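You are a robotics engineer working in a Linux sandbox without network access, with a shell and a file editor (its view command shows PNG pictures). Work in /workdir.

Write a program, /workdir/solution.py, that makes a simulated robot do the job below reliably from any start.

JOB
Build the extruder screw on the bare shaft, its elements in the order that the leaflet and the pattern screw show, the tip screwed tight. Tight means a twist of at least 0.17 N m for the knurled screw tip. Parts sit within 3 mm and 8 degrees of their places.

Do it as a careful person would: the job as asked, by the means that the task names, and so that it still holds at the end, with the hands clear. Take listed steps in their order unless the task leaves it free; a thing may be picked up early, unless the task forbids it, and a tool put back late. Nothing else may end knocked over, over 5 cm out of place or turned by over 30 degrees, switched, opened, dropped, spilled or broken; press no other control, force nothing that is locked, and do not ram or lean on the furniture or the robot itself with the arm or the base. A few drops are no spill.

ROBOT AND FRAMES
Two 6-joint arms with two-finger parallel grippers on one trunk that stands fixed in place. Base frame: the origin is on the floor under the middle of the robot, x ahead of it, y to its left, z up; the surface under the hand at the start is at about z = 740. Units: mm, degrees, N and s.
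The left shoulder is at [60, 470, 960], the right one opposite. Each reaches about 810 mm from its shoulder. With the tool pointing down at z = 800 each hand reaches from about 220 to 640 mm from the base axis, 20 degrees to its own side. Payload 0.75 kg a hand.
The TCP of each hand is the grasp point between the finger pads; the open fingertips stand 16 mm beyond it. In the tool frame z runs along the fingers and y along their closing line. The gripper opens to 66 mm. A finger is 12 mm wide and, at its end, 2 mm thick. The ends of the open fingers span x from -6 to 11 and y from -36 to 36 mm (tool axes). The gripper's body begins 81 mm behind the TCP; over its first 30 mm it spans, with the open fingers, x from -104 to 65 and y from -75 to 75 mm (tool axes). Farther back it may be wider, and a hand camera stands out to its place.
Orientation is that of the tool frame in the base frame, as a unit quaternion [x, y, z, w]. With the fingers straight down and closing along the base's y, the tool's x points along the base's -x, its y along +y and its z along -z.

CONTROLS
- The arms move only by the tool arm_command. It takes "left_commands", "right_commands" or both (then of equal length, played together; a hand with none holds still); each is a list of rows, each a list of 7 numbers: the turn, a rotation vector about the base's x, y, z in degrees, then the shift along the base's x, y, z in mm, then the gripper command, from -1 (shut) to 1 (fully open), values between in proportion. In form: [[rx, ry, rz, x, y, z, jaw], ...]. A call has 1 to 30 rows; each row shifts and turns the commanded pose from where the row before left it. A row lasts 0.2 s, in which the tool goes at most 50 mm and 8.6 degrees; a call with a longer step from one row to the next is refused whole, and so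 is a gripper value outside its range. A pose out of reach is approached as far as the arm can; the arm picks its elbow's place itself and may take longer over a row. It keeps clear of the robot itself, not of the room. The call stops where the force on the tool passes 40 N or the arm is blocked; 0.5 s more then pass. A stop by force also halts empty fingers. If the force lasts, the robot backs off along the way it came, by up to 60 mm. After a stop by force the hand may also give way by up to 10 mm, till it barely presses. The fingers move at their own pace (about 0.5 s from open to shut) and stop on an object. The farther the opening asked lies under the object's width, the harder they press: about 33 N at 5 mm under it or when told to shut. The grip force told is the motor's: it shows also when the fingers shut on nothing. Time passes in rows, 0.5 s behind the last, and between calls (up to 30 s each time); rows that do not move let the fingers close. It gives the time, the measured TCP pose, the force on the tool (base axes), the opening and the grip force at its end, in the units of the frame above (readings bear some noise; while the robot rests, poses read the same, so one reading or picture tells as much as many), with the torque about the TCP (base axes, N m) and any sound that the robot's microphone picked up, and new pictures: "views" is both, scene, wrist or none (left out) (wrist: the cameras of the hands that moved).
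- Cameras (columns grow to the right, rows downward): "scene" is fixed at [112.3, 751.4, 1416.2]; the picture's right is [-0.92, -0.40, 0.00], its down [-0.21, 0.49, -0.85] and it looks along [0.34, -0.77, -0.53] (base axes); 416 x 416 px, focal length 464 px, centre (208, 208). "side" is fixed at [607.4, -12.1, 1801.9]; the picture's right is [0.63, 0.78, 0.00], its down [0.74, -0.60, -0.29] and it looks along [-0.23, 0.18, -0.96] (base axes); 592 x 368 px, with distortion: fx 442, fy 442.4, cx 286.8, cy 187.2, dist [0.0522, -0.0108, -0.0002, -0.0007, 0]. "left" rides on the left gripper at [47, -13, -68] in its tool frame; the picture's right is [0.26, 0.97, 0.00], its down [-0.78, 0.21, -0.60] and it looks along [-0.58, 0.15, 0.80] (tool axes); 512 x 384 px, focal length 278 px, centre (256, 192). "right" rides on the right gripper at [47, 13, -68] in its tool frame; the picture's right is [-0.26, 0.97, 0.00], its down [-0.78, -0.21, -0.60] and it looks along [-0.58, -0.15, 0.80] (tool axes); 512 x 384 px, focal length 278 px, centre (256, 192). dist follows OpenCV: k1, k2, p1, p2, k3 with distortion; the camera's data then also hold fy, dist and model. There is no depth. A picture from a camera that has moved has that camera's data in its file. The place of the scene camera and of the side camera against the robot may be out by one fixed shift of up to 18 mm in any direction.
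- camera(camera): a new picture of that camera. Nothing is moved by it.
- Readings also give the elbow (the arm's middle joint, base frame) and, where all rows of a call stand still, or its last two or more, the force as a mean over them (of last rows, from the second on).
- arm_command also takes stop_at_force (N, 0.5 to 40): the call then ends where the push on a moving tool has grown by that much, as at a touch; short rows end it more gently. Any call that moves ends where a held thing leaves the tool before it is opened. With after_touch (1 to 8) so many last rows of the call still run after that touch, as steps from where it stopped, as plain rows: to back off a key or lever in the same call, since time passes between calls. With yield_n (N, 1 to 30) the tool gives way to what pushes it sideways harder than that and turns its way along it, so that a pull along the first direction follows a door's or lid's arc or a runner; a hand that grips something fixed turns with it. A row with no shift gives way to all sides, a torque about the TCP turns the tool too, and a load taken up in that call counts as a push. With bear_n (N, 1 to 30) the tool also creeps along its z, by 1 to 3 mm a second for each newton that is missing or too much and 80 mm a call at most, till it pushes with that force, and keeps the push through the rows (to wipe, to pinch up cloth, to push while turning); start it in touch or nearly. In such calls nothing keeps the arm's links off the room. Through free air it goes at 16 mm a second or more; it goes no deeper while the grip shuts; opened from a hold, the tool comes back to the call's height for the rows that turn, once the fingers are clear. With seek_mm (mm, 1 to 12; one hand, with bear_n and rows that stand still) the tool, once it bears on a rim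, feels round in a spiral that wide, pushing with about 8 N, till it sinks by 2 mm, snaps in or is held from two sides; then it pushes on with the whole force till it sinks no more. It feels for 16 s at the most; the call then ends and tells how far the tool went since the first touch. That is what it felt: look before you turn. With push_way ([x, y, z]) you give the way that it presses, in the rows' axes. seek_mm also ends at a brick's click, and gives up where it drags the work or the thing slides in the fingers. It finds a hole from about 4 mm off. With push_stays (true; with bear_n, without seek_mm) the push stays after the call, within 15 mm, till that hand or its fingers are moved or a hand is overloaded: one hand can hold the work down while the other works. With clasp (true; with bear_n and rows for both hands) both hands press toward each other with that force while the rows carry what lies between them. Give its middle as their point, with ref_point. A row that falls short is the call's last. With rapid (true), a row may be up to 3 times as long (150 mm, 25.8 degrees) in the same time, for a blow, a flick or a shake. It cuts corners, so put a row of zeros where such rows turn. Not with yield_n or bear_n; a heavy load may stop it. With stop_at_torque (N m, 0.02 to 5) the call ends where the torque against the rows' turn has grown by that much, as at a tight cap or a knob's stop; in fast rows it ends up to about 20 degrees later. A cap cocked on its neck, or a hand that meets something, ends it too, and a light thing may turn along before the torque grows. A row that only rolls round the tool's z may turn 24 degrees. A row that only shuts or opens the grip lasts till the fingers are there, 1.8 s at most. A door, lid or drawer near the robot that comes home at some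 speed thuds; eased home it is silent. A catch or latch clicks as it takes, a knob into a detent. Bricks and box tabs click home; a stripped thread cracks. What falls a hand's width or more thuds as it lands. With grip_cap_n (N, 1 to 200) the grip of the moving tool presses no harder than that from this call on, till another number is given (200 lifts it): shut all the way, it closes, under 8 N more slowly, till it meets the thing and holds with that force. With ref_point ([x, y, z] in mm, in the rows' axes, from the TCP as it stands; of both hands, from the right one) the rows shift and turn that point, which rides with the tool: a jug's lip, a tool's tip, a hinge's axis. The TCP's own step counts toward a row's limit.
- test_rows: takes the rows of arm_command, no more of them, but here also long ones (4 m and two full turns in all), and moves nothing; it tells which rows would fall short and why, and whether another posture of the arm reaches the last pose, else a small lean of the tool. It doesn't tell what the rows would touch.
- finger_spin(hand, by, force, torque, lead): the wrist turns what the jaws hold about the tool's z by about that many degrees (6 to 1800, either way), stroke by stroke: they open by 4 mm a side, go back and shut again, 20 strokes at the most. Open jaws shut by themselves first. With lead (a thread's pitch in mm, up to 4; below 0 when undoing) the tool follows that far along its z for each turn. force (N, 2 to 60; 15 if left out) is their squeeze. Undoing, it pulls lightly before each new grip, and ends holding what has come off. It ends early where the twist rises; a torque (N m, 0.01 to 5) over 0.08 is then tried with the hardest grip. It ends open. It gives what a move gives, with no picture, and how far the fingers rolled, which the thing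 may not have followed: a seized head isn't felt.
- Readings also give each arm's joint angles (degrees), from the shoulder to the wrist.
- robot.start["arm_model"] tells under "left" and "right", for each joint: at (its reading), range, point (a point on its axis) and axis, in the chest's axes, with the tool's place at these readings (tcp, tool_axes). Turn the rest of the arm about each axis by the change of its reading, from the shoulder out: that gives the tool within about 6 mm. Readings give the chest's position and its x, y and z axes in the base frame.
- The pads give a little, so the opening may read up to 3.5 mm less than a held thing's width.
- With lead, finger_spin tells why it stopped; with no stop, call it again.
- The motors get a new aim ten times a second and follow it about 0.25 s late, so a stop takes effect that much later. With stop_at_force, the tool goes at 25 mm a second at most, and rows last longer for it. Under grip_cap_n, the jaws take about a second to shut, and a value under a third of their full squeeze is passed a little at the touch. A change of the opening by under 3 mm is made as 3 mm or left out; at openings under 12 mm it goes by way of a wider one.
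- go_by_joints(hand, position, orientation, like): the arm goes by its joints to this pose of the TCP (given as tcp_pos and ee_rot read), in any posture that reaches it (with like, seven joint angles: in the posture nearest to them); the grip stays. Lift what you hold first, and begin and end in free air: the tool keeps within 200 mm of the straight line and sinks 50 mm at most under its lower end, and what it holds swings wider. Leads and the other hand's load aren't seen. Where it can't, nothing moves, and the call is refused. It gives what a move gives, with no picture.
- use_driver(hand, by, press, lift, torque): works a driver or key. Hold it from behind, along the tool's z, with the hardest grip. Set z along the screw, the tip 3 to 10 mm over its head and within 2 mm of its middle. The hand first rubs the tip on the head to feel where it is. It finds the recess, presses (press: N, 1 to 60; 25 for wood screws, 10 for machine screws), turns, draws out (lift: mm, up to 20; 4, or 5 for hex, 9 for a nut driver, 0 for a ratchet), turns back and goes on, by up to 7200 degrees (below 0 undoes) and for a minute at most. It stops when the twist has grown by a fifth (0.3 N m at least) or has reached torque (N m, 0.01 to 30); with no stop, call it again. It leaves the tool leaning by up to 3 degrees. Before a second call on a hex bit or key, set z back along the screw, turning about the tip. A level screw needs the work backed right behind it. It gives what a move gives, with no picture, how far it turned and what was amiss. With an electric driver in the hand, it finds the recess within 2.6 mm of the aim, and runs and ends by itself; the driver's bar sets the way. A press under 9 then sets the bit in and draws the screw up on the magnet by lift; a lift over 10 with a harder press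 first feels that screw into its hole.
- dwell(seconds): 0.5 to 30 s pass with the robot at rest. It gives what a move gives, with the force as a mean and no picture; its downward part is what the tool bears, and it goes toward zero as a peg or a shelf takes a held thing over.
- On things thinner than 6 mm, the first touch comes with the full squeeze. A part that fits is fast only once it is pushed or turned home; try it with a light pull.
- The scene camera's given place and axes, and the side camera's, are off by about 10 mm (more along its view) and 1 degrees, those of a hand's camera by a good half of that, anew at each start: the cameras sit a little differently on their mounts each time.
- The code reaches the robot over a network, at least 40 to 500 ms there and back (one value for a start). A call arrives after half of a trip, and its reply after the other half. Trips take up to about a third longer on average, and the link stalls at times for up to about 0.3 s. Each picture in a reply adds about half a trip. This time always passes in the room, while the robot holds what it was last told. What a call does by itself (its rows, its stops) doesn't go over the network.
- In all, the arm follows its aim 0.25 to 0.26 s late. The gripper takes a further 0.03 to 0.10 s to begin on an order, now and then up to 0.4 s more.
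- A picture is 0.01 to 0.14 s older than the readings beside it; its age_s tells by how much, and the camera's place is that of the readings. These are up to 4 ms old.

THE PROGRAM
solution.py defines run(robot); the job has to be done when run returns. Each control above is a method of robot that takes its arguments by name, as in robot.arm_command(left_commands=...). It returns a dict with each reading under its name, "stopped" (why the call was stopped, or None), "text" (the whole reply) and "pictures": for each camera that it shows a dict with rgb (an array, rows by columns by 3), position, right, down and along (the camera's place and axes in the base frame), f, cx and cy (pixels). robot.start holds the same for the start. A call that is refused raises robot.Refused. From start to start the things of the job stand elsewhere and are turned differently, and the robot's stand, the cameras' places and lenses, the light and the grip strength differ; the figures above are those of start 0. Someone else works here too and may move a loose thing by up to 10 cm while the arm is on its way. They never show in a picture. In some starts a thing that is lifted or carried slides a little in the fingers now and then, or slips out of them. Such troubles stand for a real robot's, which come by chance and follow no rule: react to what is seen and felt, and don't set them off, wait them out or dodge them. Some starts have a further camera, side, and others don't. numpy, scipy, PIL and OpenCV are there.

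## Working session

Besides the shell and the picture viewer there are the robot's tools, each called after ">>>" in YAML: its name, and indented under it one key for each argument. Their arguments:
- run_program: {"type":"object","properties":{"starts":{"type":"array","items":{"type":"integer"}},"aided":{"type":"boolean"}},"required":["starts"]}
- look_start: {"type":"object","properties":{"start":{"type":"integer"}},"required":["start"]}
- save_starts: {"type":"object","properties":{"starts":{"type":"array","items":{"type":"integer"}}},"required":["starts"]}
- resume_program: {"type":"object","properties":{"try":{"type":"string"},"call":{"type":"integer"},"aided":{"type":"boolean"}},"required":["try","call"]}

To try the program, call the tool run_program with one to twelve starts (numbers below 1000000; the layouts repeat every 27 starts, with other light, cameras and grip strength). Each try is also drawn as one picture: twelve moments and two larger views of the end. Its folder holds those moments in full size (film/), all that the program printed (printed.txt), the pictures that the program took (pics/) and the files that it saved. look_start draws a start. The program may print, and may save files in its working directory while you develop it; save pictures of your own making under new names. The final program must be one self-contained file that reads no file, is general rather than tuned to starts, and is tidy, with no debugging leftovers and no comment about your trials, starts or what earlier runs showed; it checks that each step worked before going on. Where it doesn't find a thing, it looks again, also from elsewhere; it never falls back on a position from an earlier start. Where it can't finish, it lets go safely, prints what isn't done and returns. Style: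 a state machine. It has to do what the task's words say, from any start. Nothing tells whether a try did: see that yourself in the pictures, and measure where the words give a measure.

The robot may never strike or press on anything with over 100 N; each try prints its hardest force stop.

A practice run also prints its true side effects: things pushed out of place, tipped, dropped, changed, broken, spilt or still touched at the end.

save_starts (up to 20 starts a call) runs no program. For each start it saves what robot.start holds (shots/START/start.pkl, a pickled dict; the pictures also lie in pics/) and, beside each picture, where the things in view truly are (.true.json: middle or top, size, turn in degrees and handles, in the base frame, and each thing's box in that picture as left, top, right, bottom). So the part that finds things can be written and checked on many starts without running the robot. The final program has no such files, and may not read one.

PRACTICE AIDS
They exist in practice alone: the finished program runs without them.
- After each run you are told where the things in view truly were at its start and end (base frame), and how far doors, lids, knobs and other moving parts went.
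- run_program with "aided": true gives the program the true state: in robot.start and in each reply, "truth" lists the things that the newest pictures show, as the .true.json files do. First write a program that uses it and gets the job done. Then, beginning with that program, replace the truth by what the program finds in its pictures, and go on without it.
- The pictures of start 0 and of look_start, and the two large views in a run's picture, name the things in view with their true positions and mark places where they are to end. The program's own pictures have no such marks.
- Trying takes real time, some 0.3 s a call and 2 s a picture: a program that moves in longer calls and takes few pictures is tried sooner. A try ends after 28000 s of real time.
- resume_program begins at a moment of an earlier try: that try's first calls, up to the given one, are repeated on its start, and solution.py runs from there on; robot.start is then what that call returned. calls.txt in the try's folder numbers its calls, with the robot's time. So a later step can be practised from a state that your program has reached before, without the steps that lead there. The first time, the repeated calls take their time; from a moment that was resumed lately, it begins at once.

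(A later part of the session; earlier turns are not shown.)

```bash
cd /workdir && cat src/k_bench.py src/g_atlas.py src/dev.py
```

```text
# ---------------------------------------------------------------- what is known of the bench

class Bench:
    """The two arms and everything they have found; takes the pictures and keeps that knowledge up to date."""

    def __init__(self, robot):
        self.robot = robot
        self.arms = [Arm(robot, "left"), Arm(robot, "right")]
        self.atlas = Atlas(self.arms)
        self.plates, self.shaft, self.pattern, self.leaflet = [], None, None, None
        self.parts, self.spots, self.stack = [], [], []
        self.surveys, self.maps = [], []
        self.plain = np.zeros(BENCH_GRID.shape[:2])
        self.busy = None

    @property
    def stack_top(self):
        return COLLAR_TOP + sum(HEIGHTS[kind] for kind in self.stack)

    @property
    def stud(self):
        return np.r_[self.shaft.place[:2], STUD_TOP]

    def room(self, without=None):
        """What the arms have to keep clear of; until the fixtures are known, that is all below their height."""
        if self.leaflet is None:
            return Room(blocks=[(np.array([UP, [-1, 0, 0]]), np.array([TABLE + 278, -230]))])
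        balls = [(*part.place[:2], TABLE + 12, 17) for part in self.parts if part is not without]
        balls += [(*place[:2], TABLE + 12, 17) for place in self.spots]
        for plate in (self.shaft, self.pattern):
            balls += [(*(plate.place + plate.axes @ [x, y, -12]), 20) for x in (-24, 0, 24) for y in (-28, 0, 28)]
        balls += column(self.pattern.place, TABLE + 20, TABLE + 244, 15)
        if without is not self.shaft:
            balls += column(self.shaft.place, TABLE + 20, self.stack_top - 6, 15)
            balls += column(self.shaft.place, min(self.stack_top, STUD_TOP - 4), STUD_TOP - 4, 8)
        normals = np.array([SHEET_FACE, UP, [0, 1, 0], [0, -1, 0]]) @ self.leaflet.axes.T
        return Room(balls, [(normals, normals @ self.leaflet.place + [10, 268, 220, 220])], self.shaft.place)

    def park(self, arm):
        """Put an arm up over its own side, out of the other's way."""
        goal = np.array([12.0 * arm.side, -24, 104, 0, 95, 0])
        if np.abs(arm.q - goal).max() > 9:
            arm.travel(self.room(), goal)

    def travel(self, arm, goal):
        if self.busy is not arm:
            self.park(self.arms[arm is self.arms[0]])
            self.busy = arm
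        arm.travel(self.room(), goal)

    def picture(self, arm):
        arm.send([np.zeros(6)])
        view = View(self.robot.camera(camera=arm.name)["pictures"][arm.name], arm).locate()
        hide_fingers(view)
        return view

    def viewpoints(self, arm, target, distances, leans=(-40, -25, -10, 5, 20)):
        """Postures that have the target in the clear part of the picture, and their lines of sight."""
        azimuth, lean, distance = (a.ravel() for a in np.meshgrid(np.arange(0, 360, 15), leans, distances))
        tool = hand_attitude(azimuth, lean)
        sight = tool @ unit(np.array([-0.28, 0.1 * arm.side, 0.96]))
        q = arm.linkage.joints(tool, target - distance[:, None] * sight - tool @ arm.lens[1])
        good = arm.linkage.slack(q) > 4
        room = self.room()
        good[good] = arm.leeway(room, q[good], 66) > 24
        others = room.balls[np.hypot(*(room.balls[:, :2] - target[:2]).T) > 48]
        offsets = others[:, :3] - target
        along = np.clip(-sight @ offsets.T, 0, distance[:, None])
        good &= (norm(offsets + along[..., None] * sight[:, None]) > others[:, 3] + 16).all(1)
        return q[good], sight[good]

    def look_at(self, target, distances, slant=30.0, arms=None, unlike=(), leans=(-40, -25, -10, 5, 20)):
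        """Picture a place from a handy posture, at about this slant and from another side than before."""
        options = []
        for arm in arms or self.arms:
            q, sight = self.viewpoints(arm, target, distances, leans)
            cost = np.abs((q - arm.q) / Arm.SPEED).max(1) + np.abs(np.arccos(-sight[:, 2]) / RAD - slant)
            cost += 12 * (arm is not self.busy) + norm(arm.camera(q)[1] - target) / 4
            for earlier in unlike:
                cost += 60 * np.exp(-(norm(sight - earlier) / 0.35) ** 2)
            options += [(c, arm, posture) for c, posture in zip(cost, q)]
        if not options:
            raise NoView("no arm can get a view of that place")
        _, arm, posture = min(options, key=lambda option: option[0])
        self.travel(arm, posture)
        return self.picture(arm)

    def mask(self, view):
        """Where a view could show the bench itself."""
        mask = view.open.copy()
        for plate in self.plates:
            hide_hull(mask, view, post_points(plate.place, TABLE + 10, TABLE + 256, 17))
            hide_hull(mask, view, np.vstack([PLATE_CORNERS, PLATE_CORNERS - 9 * UP]) * 1.12 @ plate.axes.T + plate.place)
        rim = np.vstack([np.linspace(a, b, 8) for a, b, _ in frame_edges(SHEET_CORNERS * [1, 1.06, 1.03] - [12, 0, 0])])
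        hide_hull(mask, view, rim @ self.leaflet.axes.T + self.leaflet.place)
        return mask

    def sight_fixtures(self, view):
        """Fit the plates and the shaft where they are expected, and say whether the shaft was seen."""
        for plate in self.plates:
            if norm(plate.place - view.eye) < 620 and view.shows(plate.place + PLATE_CORNERS).sum() >= 2:
                fit = Fit(view, PLATE, plate.axes, plate.place).search(6).refine([1, 1, 2, 3, 3, 4])
                if fit.score > 0.45 and fit.seen > 0.55:
                    self.atlas.add(view, plate, fit)
        if "tip" not in self.stack and norm(self.stud - view.eye) < 420 and view.shows(self.stud):
            fit = Fit(view, bare_shaft(self.stack_top), self.shaft.axes, self.stud).search(4, level=False)
            fit.refine([0.6, 0.6, 0.5, 2, 2, 2])
            if fit.score > 0.3 and fit.seen > 0.3:
                self.atlas.add(view, self.shaft, fit, STUD_TOP - self.shaft.place[2])
                return True
        return False

    def study_plates(self):
        """Calibrate from scratch on the plates in all survey pictures."""
        for arm in self.arms:
            own = [view for view in self.surveys if view.arm is arm]
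            if own:
                arm.mount = find_mount(own)[0]
        self.atlas.views, plates = [], []
        for view in self.surveys:
            hide_fingers(view.locate())
            for centre in blue_patches(view):
                fit = fit_plate(view, centre)
                if fit.score > 0.52 and fit.seen > 0.7:
                    near = [plate for plate in plates if norm(plate.place - fit.place) < 120]
                    if not near:
                        plates.append(Thing("plate", rz(heading(fit.axes[:, 0])), np.r_[fit.place[:2], TABLE + 10]))
                    self.atlas.add(view, (near or plates[::-1])[0], fit)
            view.maps = None
        self.atlas.solve(3, tolerance=30)
        self.atlas.solve(2)
        self.plates = sorted(plates, key=lambda plate: -self.atlas.sightings(plate))[:2]
        for view in self.surveys:
            view.locate()

    def calibrate(self, arm, count):
        """Picture the plates from postures as unlike each other as may be."""
        places = [plate.place for plate in self.plates]
        for index in range(count):
            targets = places[:1] if index % 2 == 0 else [places[-1], np.mean(places, axis=0)]
            q = np.vstack([self.viewpoints(arm, target, (350, 400, 460, 530))[0] for target in targets])
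            used = np.array([arm.read] + [view.read for view in self.surveys if view.arm is arm])
            if len(q):
                self.travel(arm, q[norm((q[:, None] - used) / [12, 15, 20, 20, 20, 70]).min(1).argmax()])
                self.surveys.append(self.picture(arm))

    def tell_plates_apart(self):
        """The pattern screw shows brass and copper above its plate; the bare shaft doesn't."""
        warmth = []
        for plate in self.plates:
            points = plate.place + np.arange(40, 220, 3.0)[:, None] * UP
            shares = []
            for view in self.surveys:
                colour = view.sample(view.rgb, view.project(points[view.shows(points)])) / bench_white(view)
                shares += list(colour[:, 0] > 1.6 * colour[:, 2] + 0.04)
            warmth.append(np.mean(shares or [0]))
        self.shaft, self.pattern = (self.plates[i] for i in np.argsort(warmth))
        return max(warmth) > 0.06 and min(warmth) < 0.5 * max(warmth)

    def find_leaflet(self, views):
        yaw = heading(self.shaft.axes[:, 0])
        fits = [fit_leaflet(view, centre, yaw) for view in views for centre in blue_patches(view)
                if min(norm(centre - plate.place) for plate in self.plates) > 50]
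        fits = [fit for fit in fits if fit.score > 0.45 and fit.seen > 0.25]
        if fits:
            best = max(fits, key=lambda fit: fit.score + 0.3 * fit.seen)
            self.leaflet = Thing("leaflet", rz(heading(best.axes[:, 0])), np.r_[best.place[:2], TABLE])
        return bool(fits)

    def find_station(self):
        """Find the two fixtures and the leaflet from above their height, and calibrate both arms on the way."""
        for x, y in ((430, 40), (560, -120), (400, -150), (560, 220), (330, 250), (330, -400), (560, -400)):
            for arm in self.arms if x == 430 else sorted(self.arms, key=lambda a: (-a.side * y))[:1]:
                self.surveys.append(self.look_at(np.array([x, y, TABLE]), (370, 420, 480, 560), 15, [arm]))
            if len(self.surveys) >= 4:
                self.study_plates()
                if len(self.plates) == 2:
                    break
        if not self.plates:
            raise Trouble("the fixtures are nowhere to be seen")
        for count in (6, 3, 3):
            for arm in sorted(self.arms, key=lambda a: a is not self.busy):
                if sum(who is arm for who, _, _ in self.atlas.views) < 7 or len(self.plates) < 2:
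                    self.calibrate(arm, count)
            self.study_plates()
        if len(self.plates) < 2 or not self.tell_plates_apart():
            raise Trouble("the bare shaft and the pattern screw can't be made out")
        self.atlas.views = []
        for view in self.surveys:
            self.sight_fixtures(view)
            view.maps = None
        self.atlas.solve()
        found = self.find_leaflet([view.locate() for view in self.surveys])
        for aside in (0, 150, -150, 300, -300):
            if not found:
                target = self.shaft.place + self.shaft.axes @ [240, aside, 30]
                self.surveys.append(self.look_at(target, (400, 480, 560, 640), 40, leans=(5, 20, 30)))
                found = self.find_leaflet(self.surveys[-1:])
        if not found:
            raise Trouble("the leaflet is nowhere to be seen")
        for view in self.surveys:
            self.chart(view)
        self.surveys = []

    def chart(self, view):
        valid, plain, spot = bench_maps(view, self.mask(view))
        self.maps.append((valid, spot))
        self.plain += valid * np.where(plain, 1, -1)

    def unknown_spots(self, least):
        """Places where the maps show a small thing that is no known part."""
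        known = [part.place for part in self.parts]
        return [place for place, promise in find_spots(self.maps)
                if promise > least and norm(place - self.shaft.place) < SEARCH_RADIUS
                and all(norm(place - other) > 24 for other in known)]

    def cover(self, centre, radius, times, wanted):
        """Picture the bench round a place until it is all seen so many times, or enough new spots are."""
        cells = BENCH_GRID[::12, ::12]
        missing = (norm(cells - centre) < radius) * times - sum(valid[::12, ::12] for valid, _ in self.maps)
        missing = np.maximum(missing, 0) * (cells[..., 0] > SLAB_FRONT + 15)
        missing[((cells - self.leaflet.place) @ self.leaflet.axes)[..., 0] > -15] = 0
        for plate in self.plates:
            missing[norm(cells - plate.place) < 65] = 0
        for _ in range(14):
            if missing.sum() < 6 or (self.maps and len(self.unknown_spots(0.36)) >= wanted):
                break
            crowd = cv2.GaussianBlur(missing.astype(np.float32), (0, 0), 3.5) * (missing > 0)
            target = cells[np.unravel_index(crowd.argmax(), crowd.shape)]
            missing[norm(cells - target) < 50] -= 1
            try:
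                view = self.look_at(target, (340, 420, 500), 12)
            except NoView:
                missing[norm(cells - target) < 90] = 0
                continue
            self.sight_fixtures(view)
            self.chart(view)
            missing = np.maximum(missing - self.maps[-1][0][::12, ::12], 0)

    def inspect(self, place):
        """Look closely at a place, from a second side if in doubt, and enter the part that is there."""
        sights, looks = [], []
        for _ in range(3):
            view = self.look_at(place, (150, 190, 240), 35, unlike=sights)
            sights.append(unit(place - view.eye))
            self.sight_fixtures(view)
            looks.append(identify(view, place))
            means = {case: np.mean([look[case][0] for look in looks if case in look]) for case in looks[-1]}
            second, best = sorted(means, key=means.get)[-2:]
            fit = looks[-1][best][1]
            note("inspect", place, best, round(means[best], 2), second, round(means[second], 2), fit.place)
            if means[best] < 0.28:
                return
            if means[best] > 0.45 - 0.04 * len(sights) and means[best] - means[second] > 0.1 - 0.03 * len(sights):
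                break
        else:
            return
        axes = rz(yaw_of(fit.axes))
        if lies(fit.axes):
            axes = axes @ ry(90) @ rz(heading((axes @ ry(90)).T @ fit.axes[:, 0]))
        part = Thing(best[0], axes, resting_place(best[0], axes, fit.place))
        self.parts = [other for other in self.parts if norm(other.place - part.place) > 20] + [part]
        if best == ("mixer", False):
            fit = self.find_bore(part, fit)
        self.atlas.add(fit.view, part, fit)
        self.atlas.solve(1)

    def find_bore(self, mixer, fit):
        """Look into the mixer's bore from above until it is plain which way it is long."""
        scores, sights = bore_scores(fit.view, fit.axes, fit.place), []
        for _ in range(3):
            view = self.look_at(mixer.place, (120, 150, 190), 5, unlike=sights, leans=(-35, -25, -15, 0))
            sights.append(unit(mixer.place - view.eye))
            again = fit_part(view, "mixer", [mixer.axes], mixer.place, 8)
            if again.score > 0.35:
                fit = again
                scores += bore_scores(view, fit.axes, fit.place)
            note("bore", scores)
            if np.diff(np.sort(scores))[-1] > 0.15:
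                break
        mixer.axes = mixer.axes @ rz(45 * scores.argmax())
        return Fit(fit.view, fit.shape, fit.axes @ rz(45 * scores.argmax()), fit.place).refine([0.5, 0.5, 2, 1, 1, 1])

    def sight_part(self, view, part):
        """Fit a part where it is expected, and say whether it is still there."""
        fit = fit_part(view, part.kind, [part.axes], part.place, 5)
        note("sight", part.kind, round(fit.score, 2), round(fit.seen, 2), fit.place - part.place, turn_of(fit.axes @ part.axes.T))
        if fit.score < 0.33 or norm((fit.place - part.place)[:2]) > 6:
            return False
        self.atlas.add(view, part, fit)
        self.atlas.solve(1)
        return True

    def free_places(self, part):
        """Plain places of the bench for setting a part down: near it, and where both arms reach well."""
        cells = BENCH_GRID[::5, ::5][disc_mean(self.plain > 0, 28)[::5, ::5] > 0.97]
        room = self.room(part)
        apart = norm(cells[:, None, :2] - room.balls[:, :2]) - room.balls[:, 3]
        cells = cells[(apart.min(1) > 38) & (room.to_blocks(cells) > 60)]
        places = [part.place]
        from_shoulders = np.max([norm(cells - arm.linkage.shoulder) for arm in self.arms], axis=0)
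        for cost, count in ((norm(cells - part.place), 5), (from_shoulders, 15)):
            for cell in cells[np.argsort(cost)]:
                if len(places) < count and norm(cell - places).min() > 40:
                    places.append(cell)
        return places


# ---------------------------------------------------------------- calibration on what is seen

class Thing:
    """Something that rests on the bench; calibration may shift it and turn it about the vertical."""

    def __init__(self, kind, axes, place):
        self.kind, self.axes, self.place = kind, axes, np.array(place, float)


class Atlas:
    """Fits the arms' joint errors, the cameras' mounts and the things' places to all sightings at once."""

    ERROR_SPREAD = np.array([1.2, 0.6, 0.6, 4, 2, 4, 6, 4, 2, 0.2, 0.2, 0.1, 0.5, 0.5, 0.4])
    SHAKE = np.array([0.05, 0.05, 0.05, 0.1, 0.1, 0.1, 0, 0, 0, 0.05, 0.05, 0.05, 0.3, 0.3, 0.3])

    def __init__(self, arms):
        self.arms = arms
        self.views = []

    def add(self, view, thing, fit, rise=0.0):
        """Keep the fit of a shape, which stands so much above the thing's place, in the camera's own axes."""
        back = view.axes.T
        place = back @ (fit.place - view.eye)
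        rows = fit.rows @ np.kron(np.eye(2), view.axes)
        along, far = unit(place), norm(place)
        doubt = np.kron(np.diag([0.7 ** 2, (0.25 * far / view.focal) ** 2]), np.eye(3))
        doubt[3:, 3:] += np.outer(along, along) * (0.012 * far) ** 2
        whiten = np.linalg.inv(np.linalg.cholesky(np.eye(6) + rows @ doubt @ rows.T))
        if not self.views or self.views[-1][1] is not view.read:
            self.views.append((view.arm, view.read, []))
        self.views[-1][2].append((thing, rise, back @ fit.axes, place, whiten @ rows, whiten @ fit.values))

    def sightings(self, thing):
        return sum(sighting[0] is thing for view in self.views for sighting in view[2])

    def equations(self, arm, read, sightings):
        """Per sighting: its rows for the thing's pose, for the arm's joints and mount, and what it misses by."""
        q = arm.true_of(read)
        tool = arm.linkage.pose(q)[0]
        axes, eye = arm.camera(q)
        spins, pivots = arm.linkage.axes(q)
        spins = np.vstack([spins, np.zeros((3, 3)), tool.T, np.zeros((3, 3))])
        pivots = np.vstack([pivots, [eye] * 9])
        slides = np.vstack([np.zeros((6, 3)), np.eye(3), np.zeros((3, 3)), tool.T])
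        found = []
        for thing, rise, seen_axes, seen_place, rows, values in sightings:
            place = thing.place + rise * UP
            miss = values - rows @ np.r_[turn_of(axes.T @ thing.axes @ seen_axes.T), (place - eye) @ axes - seen_place]
            rows = rows @ np.kron(np.eye(2), axes.T)
            motion = np.c_[spins, np.cross(spins, place - pivots) * RAD + slides].T
            found.append((rows, -rows @ motion, miss))
        return [np.array(part) for part in zip(*found)]

    def seen_lately(self, thing, count):
        """The thing's pose as the last views put it; that cancels what errors the arm has left just there."""
        information, pull = np.diag(np.array([1.0, 1.0, 1.0, 0.8]) ** -2), np.zeros(4)
        for arm, read, sightings in self.views[-count:]:
            sightings = [s for s in sightings if s[0] is thing]
            if sightings:
                rows, effects, misses = self.equations(arm, read, sightings)
                rows, shakes = rows.reshape(-1, 6)[:, 2:], np.vstack(effects) * self.SHAKE / 2
                weighted = np.linalg.solve(np.eye(len(rows)) + shakes @ shakes.T, rows).T
                information += weighted @ rows
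                pull += weighted @ misses.ravel()
        change = np.linalg.solve(information, pull)
        return rz(change[0]) @ thing.axes, thing.place + change[1:]

    def solve(self, rounds=2, tolerance=3.0):
        things = list({id(s[0]): s[0] for view in self.views for s in view[2]}.values())
        columns = {arm: slice(15 * i, 15 * i + 15) for i, arm in enumerate(self.arms)}
        columns.update({thing: slice(30 + 3 * i, 33 + 3 * i) for i, thing in enumerate(things)})
        size = 30 + 3 * len(things)
        stiffness = np.r_[np.tile(self.ERROR_SPREAD, 2), [20.0, 100, 100] * len(things)] ** -2
        for _ in range(rounds):
            information = np.diag(stiffness)
            pull = -stiffness * np.r_[self.arms[0].errors, self.arms[1].errors, np.zeros(3 * len(things))]
            for arm, read, sightings in self.views:
                rows, effects, misses = self.equations(arm, read, sightings)
                blocks = np.zeros((len(rows), 6, size))
                blocks[..., columns[arm]] = effects
                for block, own, sighting in zip(blocks, rows, sightings):
                    block[:, columns[sighting[0]]] = own[:, 2:5]
                shakes = effects * self.SHAKE
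                alone = np.linalg.solve(np.eye(6) + shakes @ transposed(shakes), misses[..., None])[..., 0]
                misfit = np.sqrt((alone * misses).sum(1))
                trust = np.repeat((1 + (misfit / tolerance) ** 2) ** -0.5, 6)[:, None]
                blocks, shakes = blocks.reshape(-1, size) * trust, np.vstack(shakes) * trust
                weighted = np.linalg.solve(np.eye(len(shakes)) + shakes @ shakes.T, blocks).T
                information += weighted @ blocks
                pull += weighted @ (misses.ravel() * trust[:, 0])
            step = np.linalg.solve(information, pull)
            for arm in self.arms:
                arm.correct(step[columns[arm]])
            for thing in things:
                yaw, x, y = step[columns[thing]]
                thing.axes, thing.place = rz(yaw) @ thing.axes, thing.place + [x, y, 0]


import pickle, time
np.set_printoptions(precision=2, suppress=True, linewidth=200)
_OUT = []
def note(*a):
    if not _OUT: _OUT.append(open("out.txt", "w"))
    _OUT[0].write(" ".join(str(x) for x in a) + "\n"); _OUT[0].flush()
class Recorder:
    def __init__(s, robot): s.r = robot; s.start = robot.start; s.Refused = robot.Refused; s.log = []; s.truth = robot.start.get('truth'); s.n = 0
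    def __getattr__(s, name):
        f = getattr(s.r, name)
        def call(**k):
            s.n += 1
            r = f(**k); s.log.append((name, k, r))
            if r.get('truth'): s.truth = r['truth']
            return r
        return call
    def save(s): pickle.dump((s.start, s.log), open('log.pkl', 'wb'))
import io, zlib, os
def checkpoint(job, state, folder='.'):
    class P(pickle.Pickler):
        def persistent_id(s, o):
            if o is job.robot: return 'robot'
            if isinstance(o, type) and o.__module__ == __name__: return 'class ' + o.__name__
            if o is job.bench.maps or o is job.bench.surveys: return 'list'
    b = io.BytesIO(); P(b).dump((job, state.__name__)); os.makedirs(folder + '/states', exist_ok=True)
    open(f'{folder}/states/{job.robot.n}.z', 'wb').write(zlib.compress(b.getvalue(), 1))
    return job.robot.n
def restore(path, robot):
    class U(pickle.Unpickler):
        def persistent_load(s, p): return robot if p == 'robot' else [] if p == 'list' else globals()[p[6:]]
        def find_class(s, m, n): return globals()[n] if n in globals() and not m.startswith(('numpy', 'builtins')) else super().find_class(m, n)
    job, name = U(io.BytesIO(zlib.decompress(open(path, 'rb').read()))).load()
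    robot.n = int(os.path.basename(path)[:-2])
    return job, getattr(job, name)
def truly(robot, word):
    return [(t['centre'], t.get('tilt'), t.get('yaw')) for t in robot.truth or [] if word in t['name']]
```

```bash
cd /workdir && for s in 1 7 10; do echo == $s; grep -n "TROUBLE" runs/034_start$s/out.txt; grep -c "^spiral" runs/034_start$s/out.txt; done; grep -n -B16 -A1 "TROUBLE" runs/034_start7/out.txt | cut -c1-200 | head -120; cat dev.py | head -120
```

```text
== 1
0
== 7
73:TROUBLE the feed doesn't go on the shaft's flats
123:TROUBLE the metering doesn't go on the shaft's flats
149:TROUBLE the metering doesn't go on the shaft's flats
257:TROUBLE right arm: stopped in row 4 (right hand): the held thing left the tool; the commanded pose is now the measured one
322:TROUBLE the mixer is no longer where it was
361:TROUBLE the mixer doesn't go on the shaft's flats
387:TROUBLE the mixer doesn't go on the shaft's flats
500:TROUBLE the hand doesn't settle at the tip
542:TROUBLE the hand doesn't settle at the tip
0
== 10
165:TROUBLE the reverse doesn't go on the shaft's flats
0
57-lower [484.88  -2.72 963.6 ] [ 0.15 -1.45 -1.01] [1.1, 0.1, 3.9]
58-lower [484.88  -2.72 958.6 ] [ 0.03 -1.08  2.09] [12.9, -12.2, 1.1]
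59-lower [484.88  -2.72 953.6 ] [ 0.37 -1.86  6.41] [7.2, -3.8, 7.5]
60-lower [485.25  -4.58 962.  ] [-0.02  0.16 -1.22] [8.4, -9.6, -1.1]
61-lower [485.25  -4.58 957.  ] [ 0.3  -0.02  3.77] [9.0, -9.3, 2.5]
62-lower [485.55  -4.61 962.77] [-0.4  -0.13 -2.37] [-15.3, 14.0, -1.5]
63-lower [485.55  -4.61 957.77] [-0.38 -0.31  2.86] [7.0, -4.9, 0.4]
64-lower [485.55  -4.61 952.77] [ 0.   -0.75  7.39] [2.2, -0.9, 10.5]
65-lower [485.55  -5.36 962.16] [ 0.26  0.97 -1.42] [9.7, -8.8, 1.4]
66-lower [485.55  -5.36 957.16] [0.37 0.95 3.57] [9.7, -9.8, 2.3]
67-lower [485.92  -4.4  962.73] [-1.32 -0.43 -2.58] [-14.6, 12.4, -2.4]
68-lower [485.92  -4.4  957.73] [-1.27 -0.67  2.63] [13.3, -10.7, 4.5]
69-lower [485.92  -4.4  952.73] [-0.74 -1.21  6.7 ] [1.6, 1.2, 14.3]
70-lower [485.18  -5.61 961.43] [ 0.38  0.61 -1.59] [10.8, -9.9, 1.0]
71-lower [485.18  -5.61 956.43] [0.44 0.58 3.33] [8.6, -8.9, 2.8]
72-lower [485.18  -5.61 951.43] [ 0.71 -0.29  6.37] [-0.5, 3.0, 13.8]
73:TROUBLE the feed doesn't go on the shaft's flats
74-STATE recover 200 36
--
107-lower [484.17  -2.66 958.87] [ 0.68 -0.5   3.72] [4.8, -5.3, 2.9]
108-lower [484.85  -3.16 964.58] [-0.99 -0.46 -1.39] [-7.5, 10.6, -2.7]
109-lower [484.85  -3.16 959.58] [ 0.11 -0.32  0.41] [5.7, -7.5, 2.8]
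110-lower [484.85  -3.16 954.58] [ 0.65 -0.48  4.72] [-1.7, 0.1, 6.9]
111-lower [485.5   -3.64 961.3 ] [ 0.11 -1.07 -1.2 ] [8.8, -11.1, 1.0]
112-lower [485.5   -3.64 956.3 ] [ 0.13 -0.9   3.3 ] [9.9, -11.2, 2.8]
113-lower [485.5   -3.64 951.3 ] [ 0.39 -0.93  8.11] [-4.0, 5.4, 6.8]
114-lower [485.89  -4.57 961.4 ] [ 0.3   0.5  -0.12] [-9.5, 12.2, -3.1]
115-lower [485.89  -4.57 956.4 ] [-0.04  0.47  3.19] [10.1, -12.4, 2.0]
116-lower [485.89  -4.57 951.4 ] [0.84 0.5  7.4 ] [-8.2, 10.8, 5.9]
117-lower [486.72  -4.07 960.81] [-1.2  -0.92 -0.76] [-12.2, 12.9, -2.1]
118-lower [486.72  -4.07 955.81] [-0.9  -0.87  2.83] [4.2, -3.3, 8.2]
119-lower [486.72  -4.07 950.81] [-0.59 -1.48  6.75] [-3.0, 2.4, 11.6]
120-lower [486.13  -5.55 959.55] [ 0.21  0.53 -1.38] [-10.4, 12.0, -2.0]
121-lower [486.13  -5.55 954.55] [0.63 0.56 3.33] [3.7, -3.4, 5.7]
122-lower [486.13  -5.55 949.55] [1.   0.53 8.04] [-0.2, -1.5, 10.1]
123:TROUBLE the metering doesn't go on the shaft's flats
124-STATE recover 267 38
--
133-lower [484.9   -1.63 963.81] [ 0.57 -1.34  1.33] [0.5, -0.6, 3.8]
134-lower [484.9   -1.63 958.81] [ 0.59 -0.79  4.43] [3.2, -4.3, 1.3]
135-lower [485.49  -2.42 965.25] [-0.12 -1.35  0.08] [-6.0, 9.8, -1.3]
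136-lower [485.49  -2.42 960.25] [-0.13 -0.88  0.61] [5.1, -6.7, 1.3]
137-lower [485.49  -2.42 955.25] [ 1.11 -1.4   4.85] [-2.7, 1.6, 7.6]
138-lower [486.6   -3.82 962.09] [-0.8  -0.73 -1.22] [3.5, -5.2, -3.1]
139-lower [486.6   -3.82 957.09] [-0.18 -1.18  2.59] [-3.3, 1.7, 9.6]
140-lower [486.6   -3.82 952.09] [ 0.31 -1.3   5.9 ] [-2.9, 4.4, 8.4]
141-lower [486.91  -5.12 960.  ] [ 0.23  0.74 -0.98] [-8.6, 11.8, -1.5]
142-lower [486.91  -5.12 955.  ] [0.57 0.53 3.37] [-5.4, 5.3, 5.1]
143-lower [486.91  -5.12 950.  ] [1.52 0.33 7.52] [-4.1, 3.2, 9.7]
144-lower [488.42  -4.79 959.52] [-2.13 -0.79 -1.13] [-13.2, 12.6, -1.1]
145-lower [488.42  -4.79 954.52] [-1.32 -1.21  3.09] [1.9, -1.3, 5.9]
146-lower [488.42  -4.79 949.52] [-0.91 -1.47  7.69] [-4.9, 5.4, 10.5]
147-lower [487.52  -6.26 959.21] [0.33 0.48 0.12] [-11.9, 13.0, -0.6]
148-lower [487.52  -6.26 954.21] [0.56 0.12 3.65] [-5.6, 4.1, 8.8]
149:TROUBLE the metering doesn't go on the shaft's flats
150-STATE recover 297 39
--
241-lower [484.29  -2.5  969.11] [ 0.18  0.8  -1.69] [-2.5, -2.3, 2.1]
242-lower [484.47  -1.7  964.11] [-0.27  1.   -1.42] [8.4, 6.5, 3.2]
243-lower [484.47  -1.7  959.11] [ 0.64 -0.33  2.1 ] [14.8, 10.7, 2.4]
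244-lower [484.47  -1.7  954.11] [-0.    1.56  2.54] [11.8, 7.7, 7.2]
245-lower [484.47  -1.7  949.11] [-0.06  2.42  6.04] [-10.3, -8.2, 4.5]
246-lower [484.41   0.72 957.15] [-0.5   0.3  -1.69] [-16.2, -12.7, -2.9]
247-lower [484.41   0.72 952.15] [-0.37  0.42  3.62] [16.1, 12.6, 3.8]
248-lower [484.04   1.14 957.77] [ 0.59 -0.34 -1.29] [15.9, 10.9, -1.1]
249-lower [484.04   1.14 952.77] [0.72 0.09 3.26] [-1.4, -2.4, 9.3]
250-lower [484.04   1.14 947.77] [1.07 1.24 6.73] [0.3, -1.3, 10.6]
251-lower [485.12   2.38 956.5 ] [-1.79  0.99 -5.87] [12.9, 8.9, 7.1]
252-lower [485.12   2.38 951.5 ] [-1.58  0.9   0.76] [17.2, 12.8, 2.7]
253-lower [485.12   2.38 946.5 ] [-1.95  0.68  4.79] [15.5, 11.1, 3.9]
254-lower [483.16   3.07 953.29] [ 3.2   2.63 -1.66] [17.3, 17.3, -4.2]
255-lower [483.16   3.07 948.29] [3.47 2.89 3.39] [19.9, 18.2, -0.1]
256-lower [483.16   3.07 943.29] [3.85 2.9  7.98] [8.7, 9.2, 4.6]
257:TROUBLE right arm: stopped in row 4 (right hand): the held thing left the tool; the commanded pose is now the measured one
258-STATE recover 474 46
--
306-stud True
307-shaft [484.34  -2.22 750.  ] [-0.19 -0.21 -0.21]
308-hover [-2.67  1.13  3.27]
309-lower [484.15  -2.43 968.79] [-1.26  1.01  2.21] [4.6, -5.5, 1.7]
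310-lower [482.89  -1.42 963.79] [-0.15  1.4  -1.48] [7.6, -8.3, 1.7]
311-lower [482.89  -1.42 958.79] [0.9  0.01 1.43] [3.5, -4.6, 3.7]
312-lower [482.89  -1.42 953.79] [ 1.42 -0.74  2.25] [4.1, -3.4, 4.3]
313-lower [482.89  -1.42 948.79] [ 1.49 -0.81  1.25] [5.1, -4.9, 4.1]
314-lower [482.89  -1.42 943.79] [ 1.36 -0.52  3.26] [1.5, -2.1, 2.2]
315-lower [482.89  -1.42 940.  ] [ 1.49 -0.74  2.24] [0.0, 0.5, 2.2]
316-STATE check 573 49
317-check metering 0.54 [-0.16 -0.26 -0.51]
318-STATE plan 576 49
319-move right mixer [ 465.7  -105.11  747.  ] -35 100 3.0 None
320-STATE pick 576 49
321-sight mixer 0.07 1.0 [1.12 4.22 0.04] [-0.   -0.01  0.34]
322:TROUBLE the mixer is no longer where it was
323-STATE recover 583 49
--
345-lower [486.    -3.17 964.1 ] [-0.46  0.88 -1.27] [6.5, 8.7, -0.1]
346-lower [486.    -3.17 959.1 ] [-1.01  1.4   1.9 ] [8.2, 10.7, 3.5]
347-lower [486.    -3.17 954.1 ] [-0.52  0.99  5.17] [0.2, -1.1, -2.0]
348-lower [485.48  -2.18 961.27] [0.18 1.68 1.86] [10.7, 14.9, 1.7]
349-lower [485.48  -2.18 956.27] [-0.17  1.77  5.23] [5.7, 7.0, 1.6]
350-lower [485.3   -0.41 963.51] [-0.8  -0.55  1.59] [-9.9, -14.0, -2.9]
351-lower [485.3   -0.41 958.51] [ 0.87 -0.92  2.12] [4.6, 7.3, 7.9]
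352-lower [485.3   -0.41 953.51] [ 1.57 -0.69  6.23] [2.7, 5.9, 9.0]
353-lower [486.87  -1.09 961.73] [-1.12  0.61  2.34] [11.5, 14.5, -0.2]
354-lower [486.87  -1.09 956.73] [-1.12  0.99  4.15] [-0.7, -0.4, 4.2]
355-lower [485.75  -0.1  962.89] [-0.8  -0.88  1.42] [-9.8, -15.0, -3.9]
356-lower [485.75  -0.1  957.89] [ 1.42 -1.31  2.49] [10.9, 16.4, 7.4]
357-lower [485.75  -0.1  952.89] [ 1.48 -1.06  7.27] [8.2, 13.1, 8.9]
358-lower [487.24  -1.16 962.16] [-0.9   0.92  2.08] [11.9, 16.6, 2.7]
359-lower [487.24  -1.16 957.16] [-0.57  1.04  3.21] [2.2, 5.4, 9.4]
360-lower [487.24  -1.16 952.16] [0.06 0.87 7.5 ] [2.9, 6.8, 11.6]
361:TROUBLE the mixer doesn't go on the shaft's flats
362-STATE recover 651 54
--
371-lower [485.05  -1.26 964.03] [-0.24  1.    0.95] [0.4, 2.0, 2.5]
372-lower [485.05  -1.26 959.03] [0.58 0.35 2.11] [1.1, 3.2, 6.4]
373-lower [485.05  -1.26 954.03] [1.07 0.43 6.04] [-0.2, 2.5, 9.7]
374-lower [486.12  -0.82 962.06] [-0.4   0.33  0.64] [9.0, 13.5, -1.1]
375-lower [486.12  -0.82 957.06] [-0.45  0.52  3.65] [-2.1, 0.2, 6.3]
376-lower [485.67  -0.31 962.71] [0.04 0.46 0.31] [-7.7, -14.9, -1.6]
import pickle,glob,json,time,sys
def load(*names):
    g={}
    exec(compile(''.join(open(f).read() for f in sorted(glob.glob('/workdir/src/[a-z]_*.py'))),'all','exec'),g)
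    return g
open('/workdir/tmp/all.py','w').write(''.join(open(f).read() for f in sorted(glob.glob('/workdir/src/[a-z]_*.py')))+open('/workdir/src/dev.py').read().replace('def note','def note_'))
sys.path.insert(0,'/workdir/tmp')
import builtins; builtins.note=print
from all import *
np.set_printoptions(precision=2,suppress=True,linewidth=200)
LAY=pickle.load(open('/workdir/layouts.pkl','rb'))
def draw(view,items,scale=2,box=None,norm_=True,gamma=1):
    im=view.rgb[...,::-1].astype(np.float32)
    x0,y0,x1,y1=box if box is not None else (0,0,view.width,view.height)
    M=np.array([[scale,0,(0.5-x0)*scale-.5],[0,scale,(0.5-y0)*scale-.5]],np.float32)
    im=cv2.warpAffine(im,M,(int(round((x1-x0)*scale)),int(round((y1-y0)*scale))),flags=cv2.INTER_CUBIC)
    if norm_:
        lo,hi=np.percentile(im,0.5),np.percentile(im,99.5); im=np.clip((im-lo)/(hi-lo+1e-6),0,1)**gamma*255
    im=np.clip(im,0,255).astype(np.uint8)
    cols=[(0,0,255),(0,255,0),(255,0,255),(255,255,0),(0,255,255),(255,128,0),(255,255,255)]
    for uv,T in items:
        for q,t in zip(np.reshape(uv,(-1,2)),T if np.ndim(T) else [T]*10**5):
            if abs(q).max()<5000: cv2.circle(im,(int(((q[0]-x0+.5)*scale-.5)*8),int(((q[1]-y0+.5)*scale-.5)*8)),8,cols[int(t)%7],-1,cv2.LINE_AA,3)
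    return np.ascontiguousarray(im[::-1,::-1])
def label(im,t,y=12):
    cv2.putText(im,str(t),(2,y),0,0.42,(0,0,0),3,cv2.LINE_AA); cv2.putText(im,str(t),(2,y),0,0.42,(255,255,255),1,cv2.LINE_AA); return im
def sheet(ims,cols,out='/workdir/tmp/m.png'):
    h=max(i.shape[0] for i in ims); w=max(i.shape[1] for i in ims); rows=-(-len(ims)//cols)
    S=np.zeros((rows*h,cols*w,3),np.uint8)
    for k,i in enumerate(ims): S[k//cols*h:k//cols*h+i.shape[0],k%cols*w:k%cols*w+i.shape[1]]=i
    cv2.imwrite(out,S)
class Fake:
    def __init__(s,start): s.start=start
def shots(run):
    """(arm, picture, truth) for each wrist picture of a logged run, with the arm's readings as they were"""
    st,log=pickle.load(open(f'/workdir/runs/{run}/log.pkl','rb')); arms={h:Arm(Fake(st),h) for h in ('left','right')}
    for n,k,r in log:
        if 'left_tcp_pos' in r:
            for a in arms.values(): a.take_readings(r)
        if n=='camera' and k['camera'] in arms: yield arms[k['camera']],r['pictures'][k['camera']],r.get('truth')
def views(run):
    V=[View(p,a) for a,p,t in shots(run)]; arms=[]
    for h in ('left','right'):
        W=[v for v in V if v.arm.name==h]; a=W[0].arm; arms.append(a); O=[v for v in W if v.gap>60][:10]
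        a.mount=find_mount(O)[0]
    for v in V: hide_fingers(v.locate())
    return arms,V
def calib(run,verbose=False):
    arms,V=views(run); at=Atlas(arms); plates=[]
    for rep in range(2):
        at.views=[]
        for v in V:
            v.locate()
            for c in blue_patches(v):
                f=fit_plate(v,c)
                if f.score>0.52 and f.seen>0.7:
                    t=[t for t in plates if norm(t.place-f.place)<110]
                    if not t: t=[Thing('plate',rz(heading(f.axes[:,0])),np.r_[f.place[:2],750])]; plates+=t
                    at.add(v,t[0],f)
        at.solve(3,30); at.solve(3)
    for v in V: v.locate()
    plates.sort(key=lambda t:t.place@t.axes[:,0])
    return arms,V,at,plates
KIND={'feed element':'feed','metering element':'metering','kneading block':'kneading','reverse element':'reverse','toothed mixer':'mixer','knurled screw tip':'tip'}
class Replay:
    def __init__(s,run):
        s.start,s.log=pickle.load(open(f'/workdir/runs/{run}/log.pkl','rb')); s.n=0; s.truth=s.start.get('truth'); s.Refused=type('Refused',(Exception,),{})
    def __getattr__(s,name):
        if name.startswith('__'): raise AttributeError
        def call(**k):
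            n,kk,r=s.log[s.n]; s.n+=1
            assert n==name,(n,name,s.n)
            if r.get('truth'): s.truth=r['truth']
            return r
        return call
RUNS=['022_start7','023_start30','023_start37','023_start48','023_start51']
def closeups(run):
    B,S,rec,T0=pickle.load(open(f'/workdir/tmp/cu_{run}.pkl','rb')); V=[]
    for h,read,gap,pic,truth in rec:
        a=B.arms[h=='right']; a.read=read; a.gap=gap; v=View(pic,a).locate(); hide_fingers(v); v.truth=[t for t in truth if t['name'] in KIND]; V.append(v)
    return B,S,V
def true_axes(t):
    if t['tilt']>45: return rz(t['yaw'])@ry(90)
    return rz(t['yaw'])
def aimed(v):
    tool=v.arm.linkage.pose(v.arm.true_of(v.read))[0]; s=tool@unit(np.array([-0.28,0.1*v.arm.side,0.96]))
    p=v.eye+s*(750-v.eye[2])/s[2]
    return min(v.truth,key=lambda t:norm(np.array(t['centre'])-p))
def crop(v,f,size=200,dots=True,mm=24):
    c=v.project(f.place); r=mm*v.scale(f.place)
    return draw(v,[(f.outline()[1],0)] if dots else [],size/(2*r),(c[0]-r,c[1]-r,c[0]+r,c[1]+r))[:size-1,:size-1].copy()
def supervised(run):
    B,S,V=closeups(run); E=pickle.load(open('/workdir/tmp/superr.pkl','rb'))[run]
    for a,e in zip(B.arms,E): a.correct(e-a.errors)
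    B.shaft.place[:2]=E[2]; B.shaft.axes=E[3]
    for v in V: v.locate()
    return B,S,V
STATIONS={0:(390,100),1:(390,190),2:(490,50),3:(390,50),4:(390,-50),5:(440,100),6:(490,0),7:(490,0),8:(390,-50),9:(390,-50),10:(417.7,-133.9,-45),11:(390,0),12:(340,0),13:(440,100),14:(465,-50),15:(440,0),16:(390,0),17:(390,-50),18:(490,50),19:(490,0),20:(390,100),21:(390,50),22:(390,-200),23:(440,170),24:(440,0),25:(490,0),26:(390,-100)}
def fake_bench(L,rng=None):
    st=pickle.load(open(f'/workdir/shots/{L}/start.pkl','rb')); B=Bench(Fake(st)); x,y,yaw=(*STATIONS[L],0)[:3]; R=rz(yaw)
    B.shaft=Thing('plate',R,[x,y,750]); B.pattern=Thing('plate',R,B.shaft.place+R@[180,-140,0]); B.leaflet=Thing('leaflet',R,B.shaft.place+R@[255,130,-10]); B.plates=[B.shaft,B.pattern]
    B.parts=[Thing(KIND[t['name']],true_axes(t),t['centre']) for t in LAY[L] if t['name'] in KIND]
    B.plain=((BENCH_GRID[...,0]>min(p.place[0] for p in B.parts)-20)&(norm(BENCH_GRID-B.shaft.place)<400)).astype(float)
    return B
def lags(run,upto=None):
    """per arm_command call: arm, read joints before/after, commanded joints, way, rows"""
    st,log=pickle.load(open(f'/workdir/runs/{run}/log.pkl','rb')); arms={h:Arm(Fake(st),h) for h in ('left','right')}; out=[]; known=set(); way={h:np.zeros(6) for h in arms}
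    for i,(n,k,r) in enumerate(log[:upto]):
        if n=='go_by_joints':
            a=arms[k['hand']]; a.command=(Rotation.from_quat(k['orientation']).as_matrix(),np.array(k['position'])); a.take_readings(r); known.add(a.name)
        if n=='arm_command':
            h='left' if 'left_commands' in k else 'right'; a=arms[h]; rows=np.array(k[h+'_commands']); q0=a.read.copy(); C=[a.nominal.joints(*a.command)]
            for row in rows:
                a.command=turn(row[:3])@a.command[0],a.command[1]+row[3:6]; C.append(a.nominal.joints(*a.command))
            a.take_readings(r)
            if r['stopped']: a.command=a.read_pose
            if h in known: out.append(dict(i=i+1,h=h,q0=q0,q=a.read.copy(),C=np.array(C),rows=rows,gap=a.gap,arm=a,r=r))
    return out
def trace(run,a,b,word=None,joints=False):
    """calls a..b of a run: believed tcp, and the true pose of the part nearest to it"""
```

```bash
cd /workdir && sed -n '120,200p' dev.py; for s in 1 7 10; do echo == $s; grep "^strokes\|^hold\|^TROUBLE the hand" runs/034_start$s/out.txt | awk '{printf "%s ", ($1=="hold")? $2 : $0}'; echo; done; sed -n '488,505p' runs/034_start7/out.txt | cut -c1-220
```

```text
    """calls a..b of a run: believed tcp, and the true pose of the part nearest to it"""
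    import os
    st,log=pickle.load(open(f'/workdir/runs/{run}/log.pkl','rb')); ns=sorted(int(f[:-2]) for f in os.listdir(f'/workdir/runs/{run}/states')); n0=ns[0]
    n=max(x for x in ns if x<=b-1); job,s=restore(f'/workdir/runs/{run}/states/{n}.z',Fake(st)); arms={x.name:x for x in job.bench.arms}
    for i in range(a,b):
        nm,k,r=log[i-n0]
        if nm!='arm_command': print(i+1,nm); continue
        arm=arms['left' if 'left_commands' in k else 'right']; arm.take_readings(r); tool,tcp=arm.pose
        T=[t for t in r.get('truth') or [] if t['name'] in KIND]; t=min(T,key=lambda t:norm(t['centre']-tcp)) if T else None
        print(i+1,len(k[arm.name+'_commands']),arm.name[0],tcp,'az %.1f lean %.1f roll %.1f'%(heading(tool[:,1])-90,np.arcsin(-tool[2,0])/RAD,np.arcsin(tool[2,1])/RAD),arm.gap,arm.read if joints else np.array(r[arm.name+'_wrist_force']),t and (t['name'][:4],t['centre'],t['yaw'],t['tilt']),r['stopped'] or '')
== 1
strokes left 45 [ 60  50  40  30  20  10   0 -10 -20] 2 0 0 0 0 0 0 2 0 0 0 0 0 0 0 0 0 0 0 2 0 0 0 0 1 0 0 0 1 0 0 
== 7
strokes left 45 [  0 -10 -20 -30 -40 -50 -60 -70 -80 -90] 14 2 TROUBLE the hand doesn't settle at the tip strokes left 45 [  0 -10 -20 -30 -40 -50 -60 -70 -80 -90] 1 6 0 0 0 0 0 0 0 1 2 0 1 2 5 2 3 11 TROUBLE the hand doesn't settle at the tip strokes left 45 [  0 -10 -20 -30 -40 -50 -60 -70 -80 -90] 0 3 1 0 0 1 1 0 
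== 10
strokes right 35 [ 50  40  30  20  10   0 -10 -20 -30 -40] 0 0 0 0 0 0 0 0 0 0 0 0 0 0 2 0 0 0 1 2 2 2 1 2 0 0 2 
lower [484.78  -2.26 968.82] [-0.13 -0.05  3.18] [-7.8, 5.2, 1.8]
lower [484.64  -2.31 979.99] [-0.92  0.46 -7.6 ] [-2.3, -1.6, -17.0]
STATE check 878 65
check tip 0.67 [-0.32  0.57  1.1 ]
STATE tighten 881 65
strokes left 45 [  0 -10 -20 -30 -40 -50 -60 -70 -80 -90]
sight tip 0.56 0.48 [484.42  -1.85 986.45] [484.36  -2.35 957.08] 6.87 [([490.0, 0.0, 986.0], 0, 118.0)]
sight tip 0.53 0.51 [484.08  -2.4  985.89] [484.48  -2.68 956.72] 6.67 [([490.0, 0.0, 986.0], 0, 118.0)]
hold 14 [-1.76 -0.49  1.01] [-1.39  0.    0.71] 22.5
stroke [22.5 22.5 22.5 22.4 22.4 22.4 22.4 22.4 22.4 22.4] False [0.21 1.68 1.03] [([490.0, 0.0, 986.0], 0, 22.0)]
hold 2 [-1.65 -0.22  0.1 ] [-1.19  0.06  0.1 ] 23.0
stroke [23. 23. 23. 23. 23. 23. 23. 23. 23. 23.] False [-0.08  2.01  0.14] [([490.0, 0.0, 986.0], 0, -67.0)]
TROUBLE the hand doesn't settle at the tip
STATE recover 953 65
STATE tighten 956 65
strokes left 45 [  0 -10 -20 -30 -40 -50 -60 -70 -80 -90]
sight tip 0.52 0.55 [484.26  -1.89 986.2 ] [484.2   -2.19 957.43] 6.26 [([490.0, 0.0, 986.0], 0, -67.0)]
sight tip 0.54 0.51 [484.01  -2.37 985.3 ] [484.55  -2.6  956.66] 6.13 [([490.0, 0.0, 986.0], 0, -67.0)]
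```

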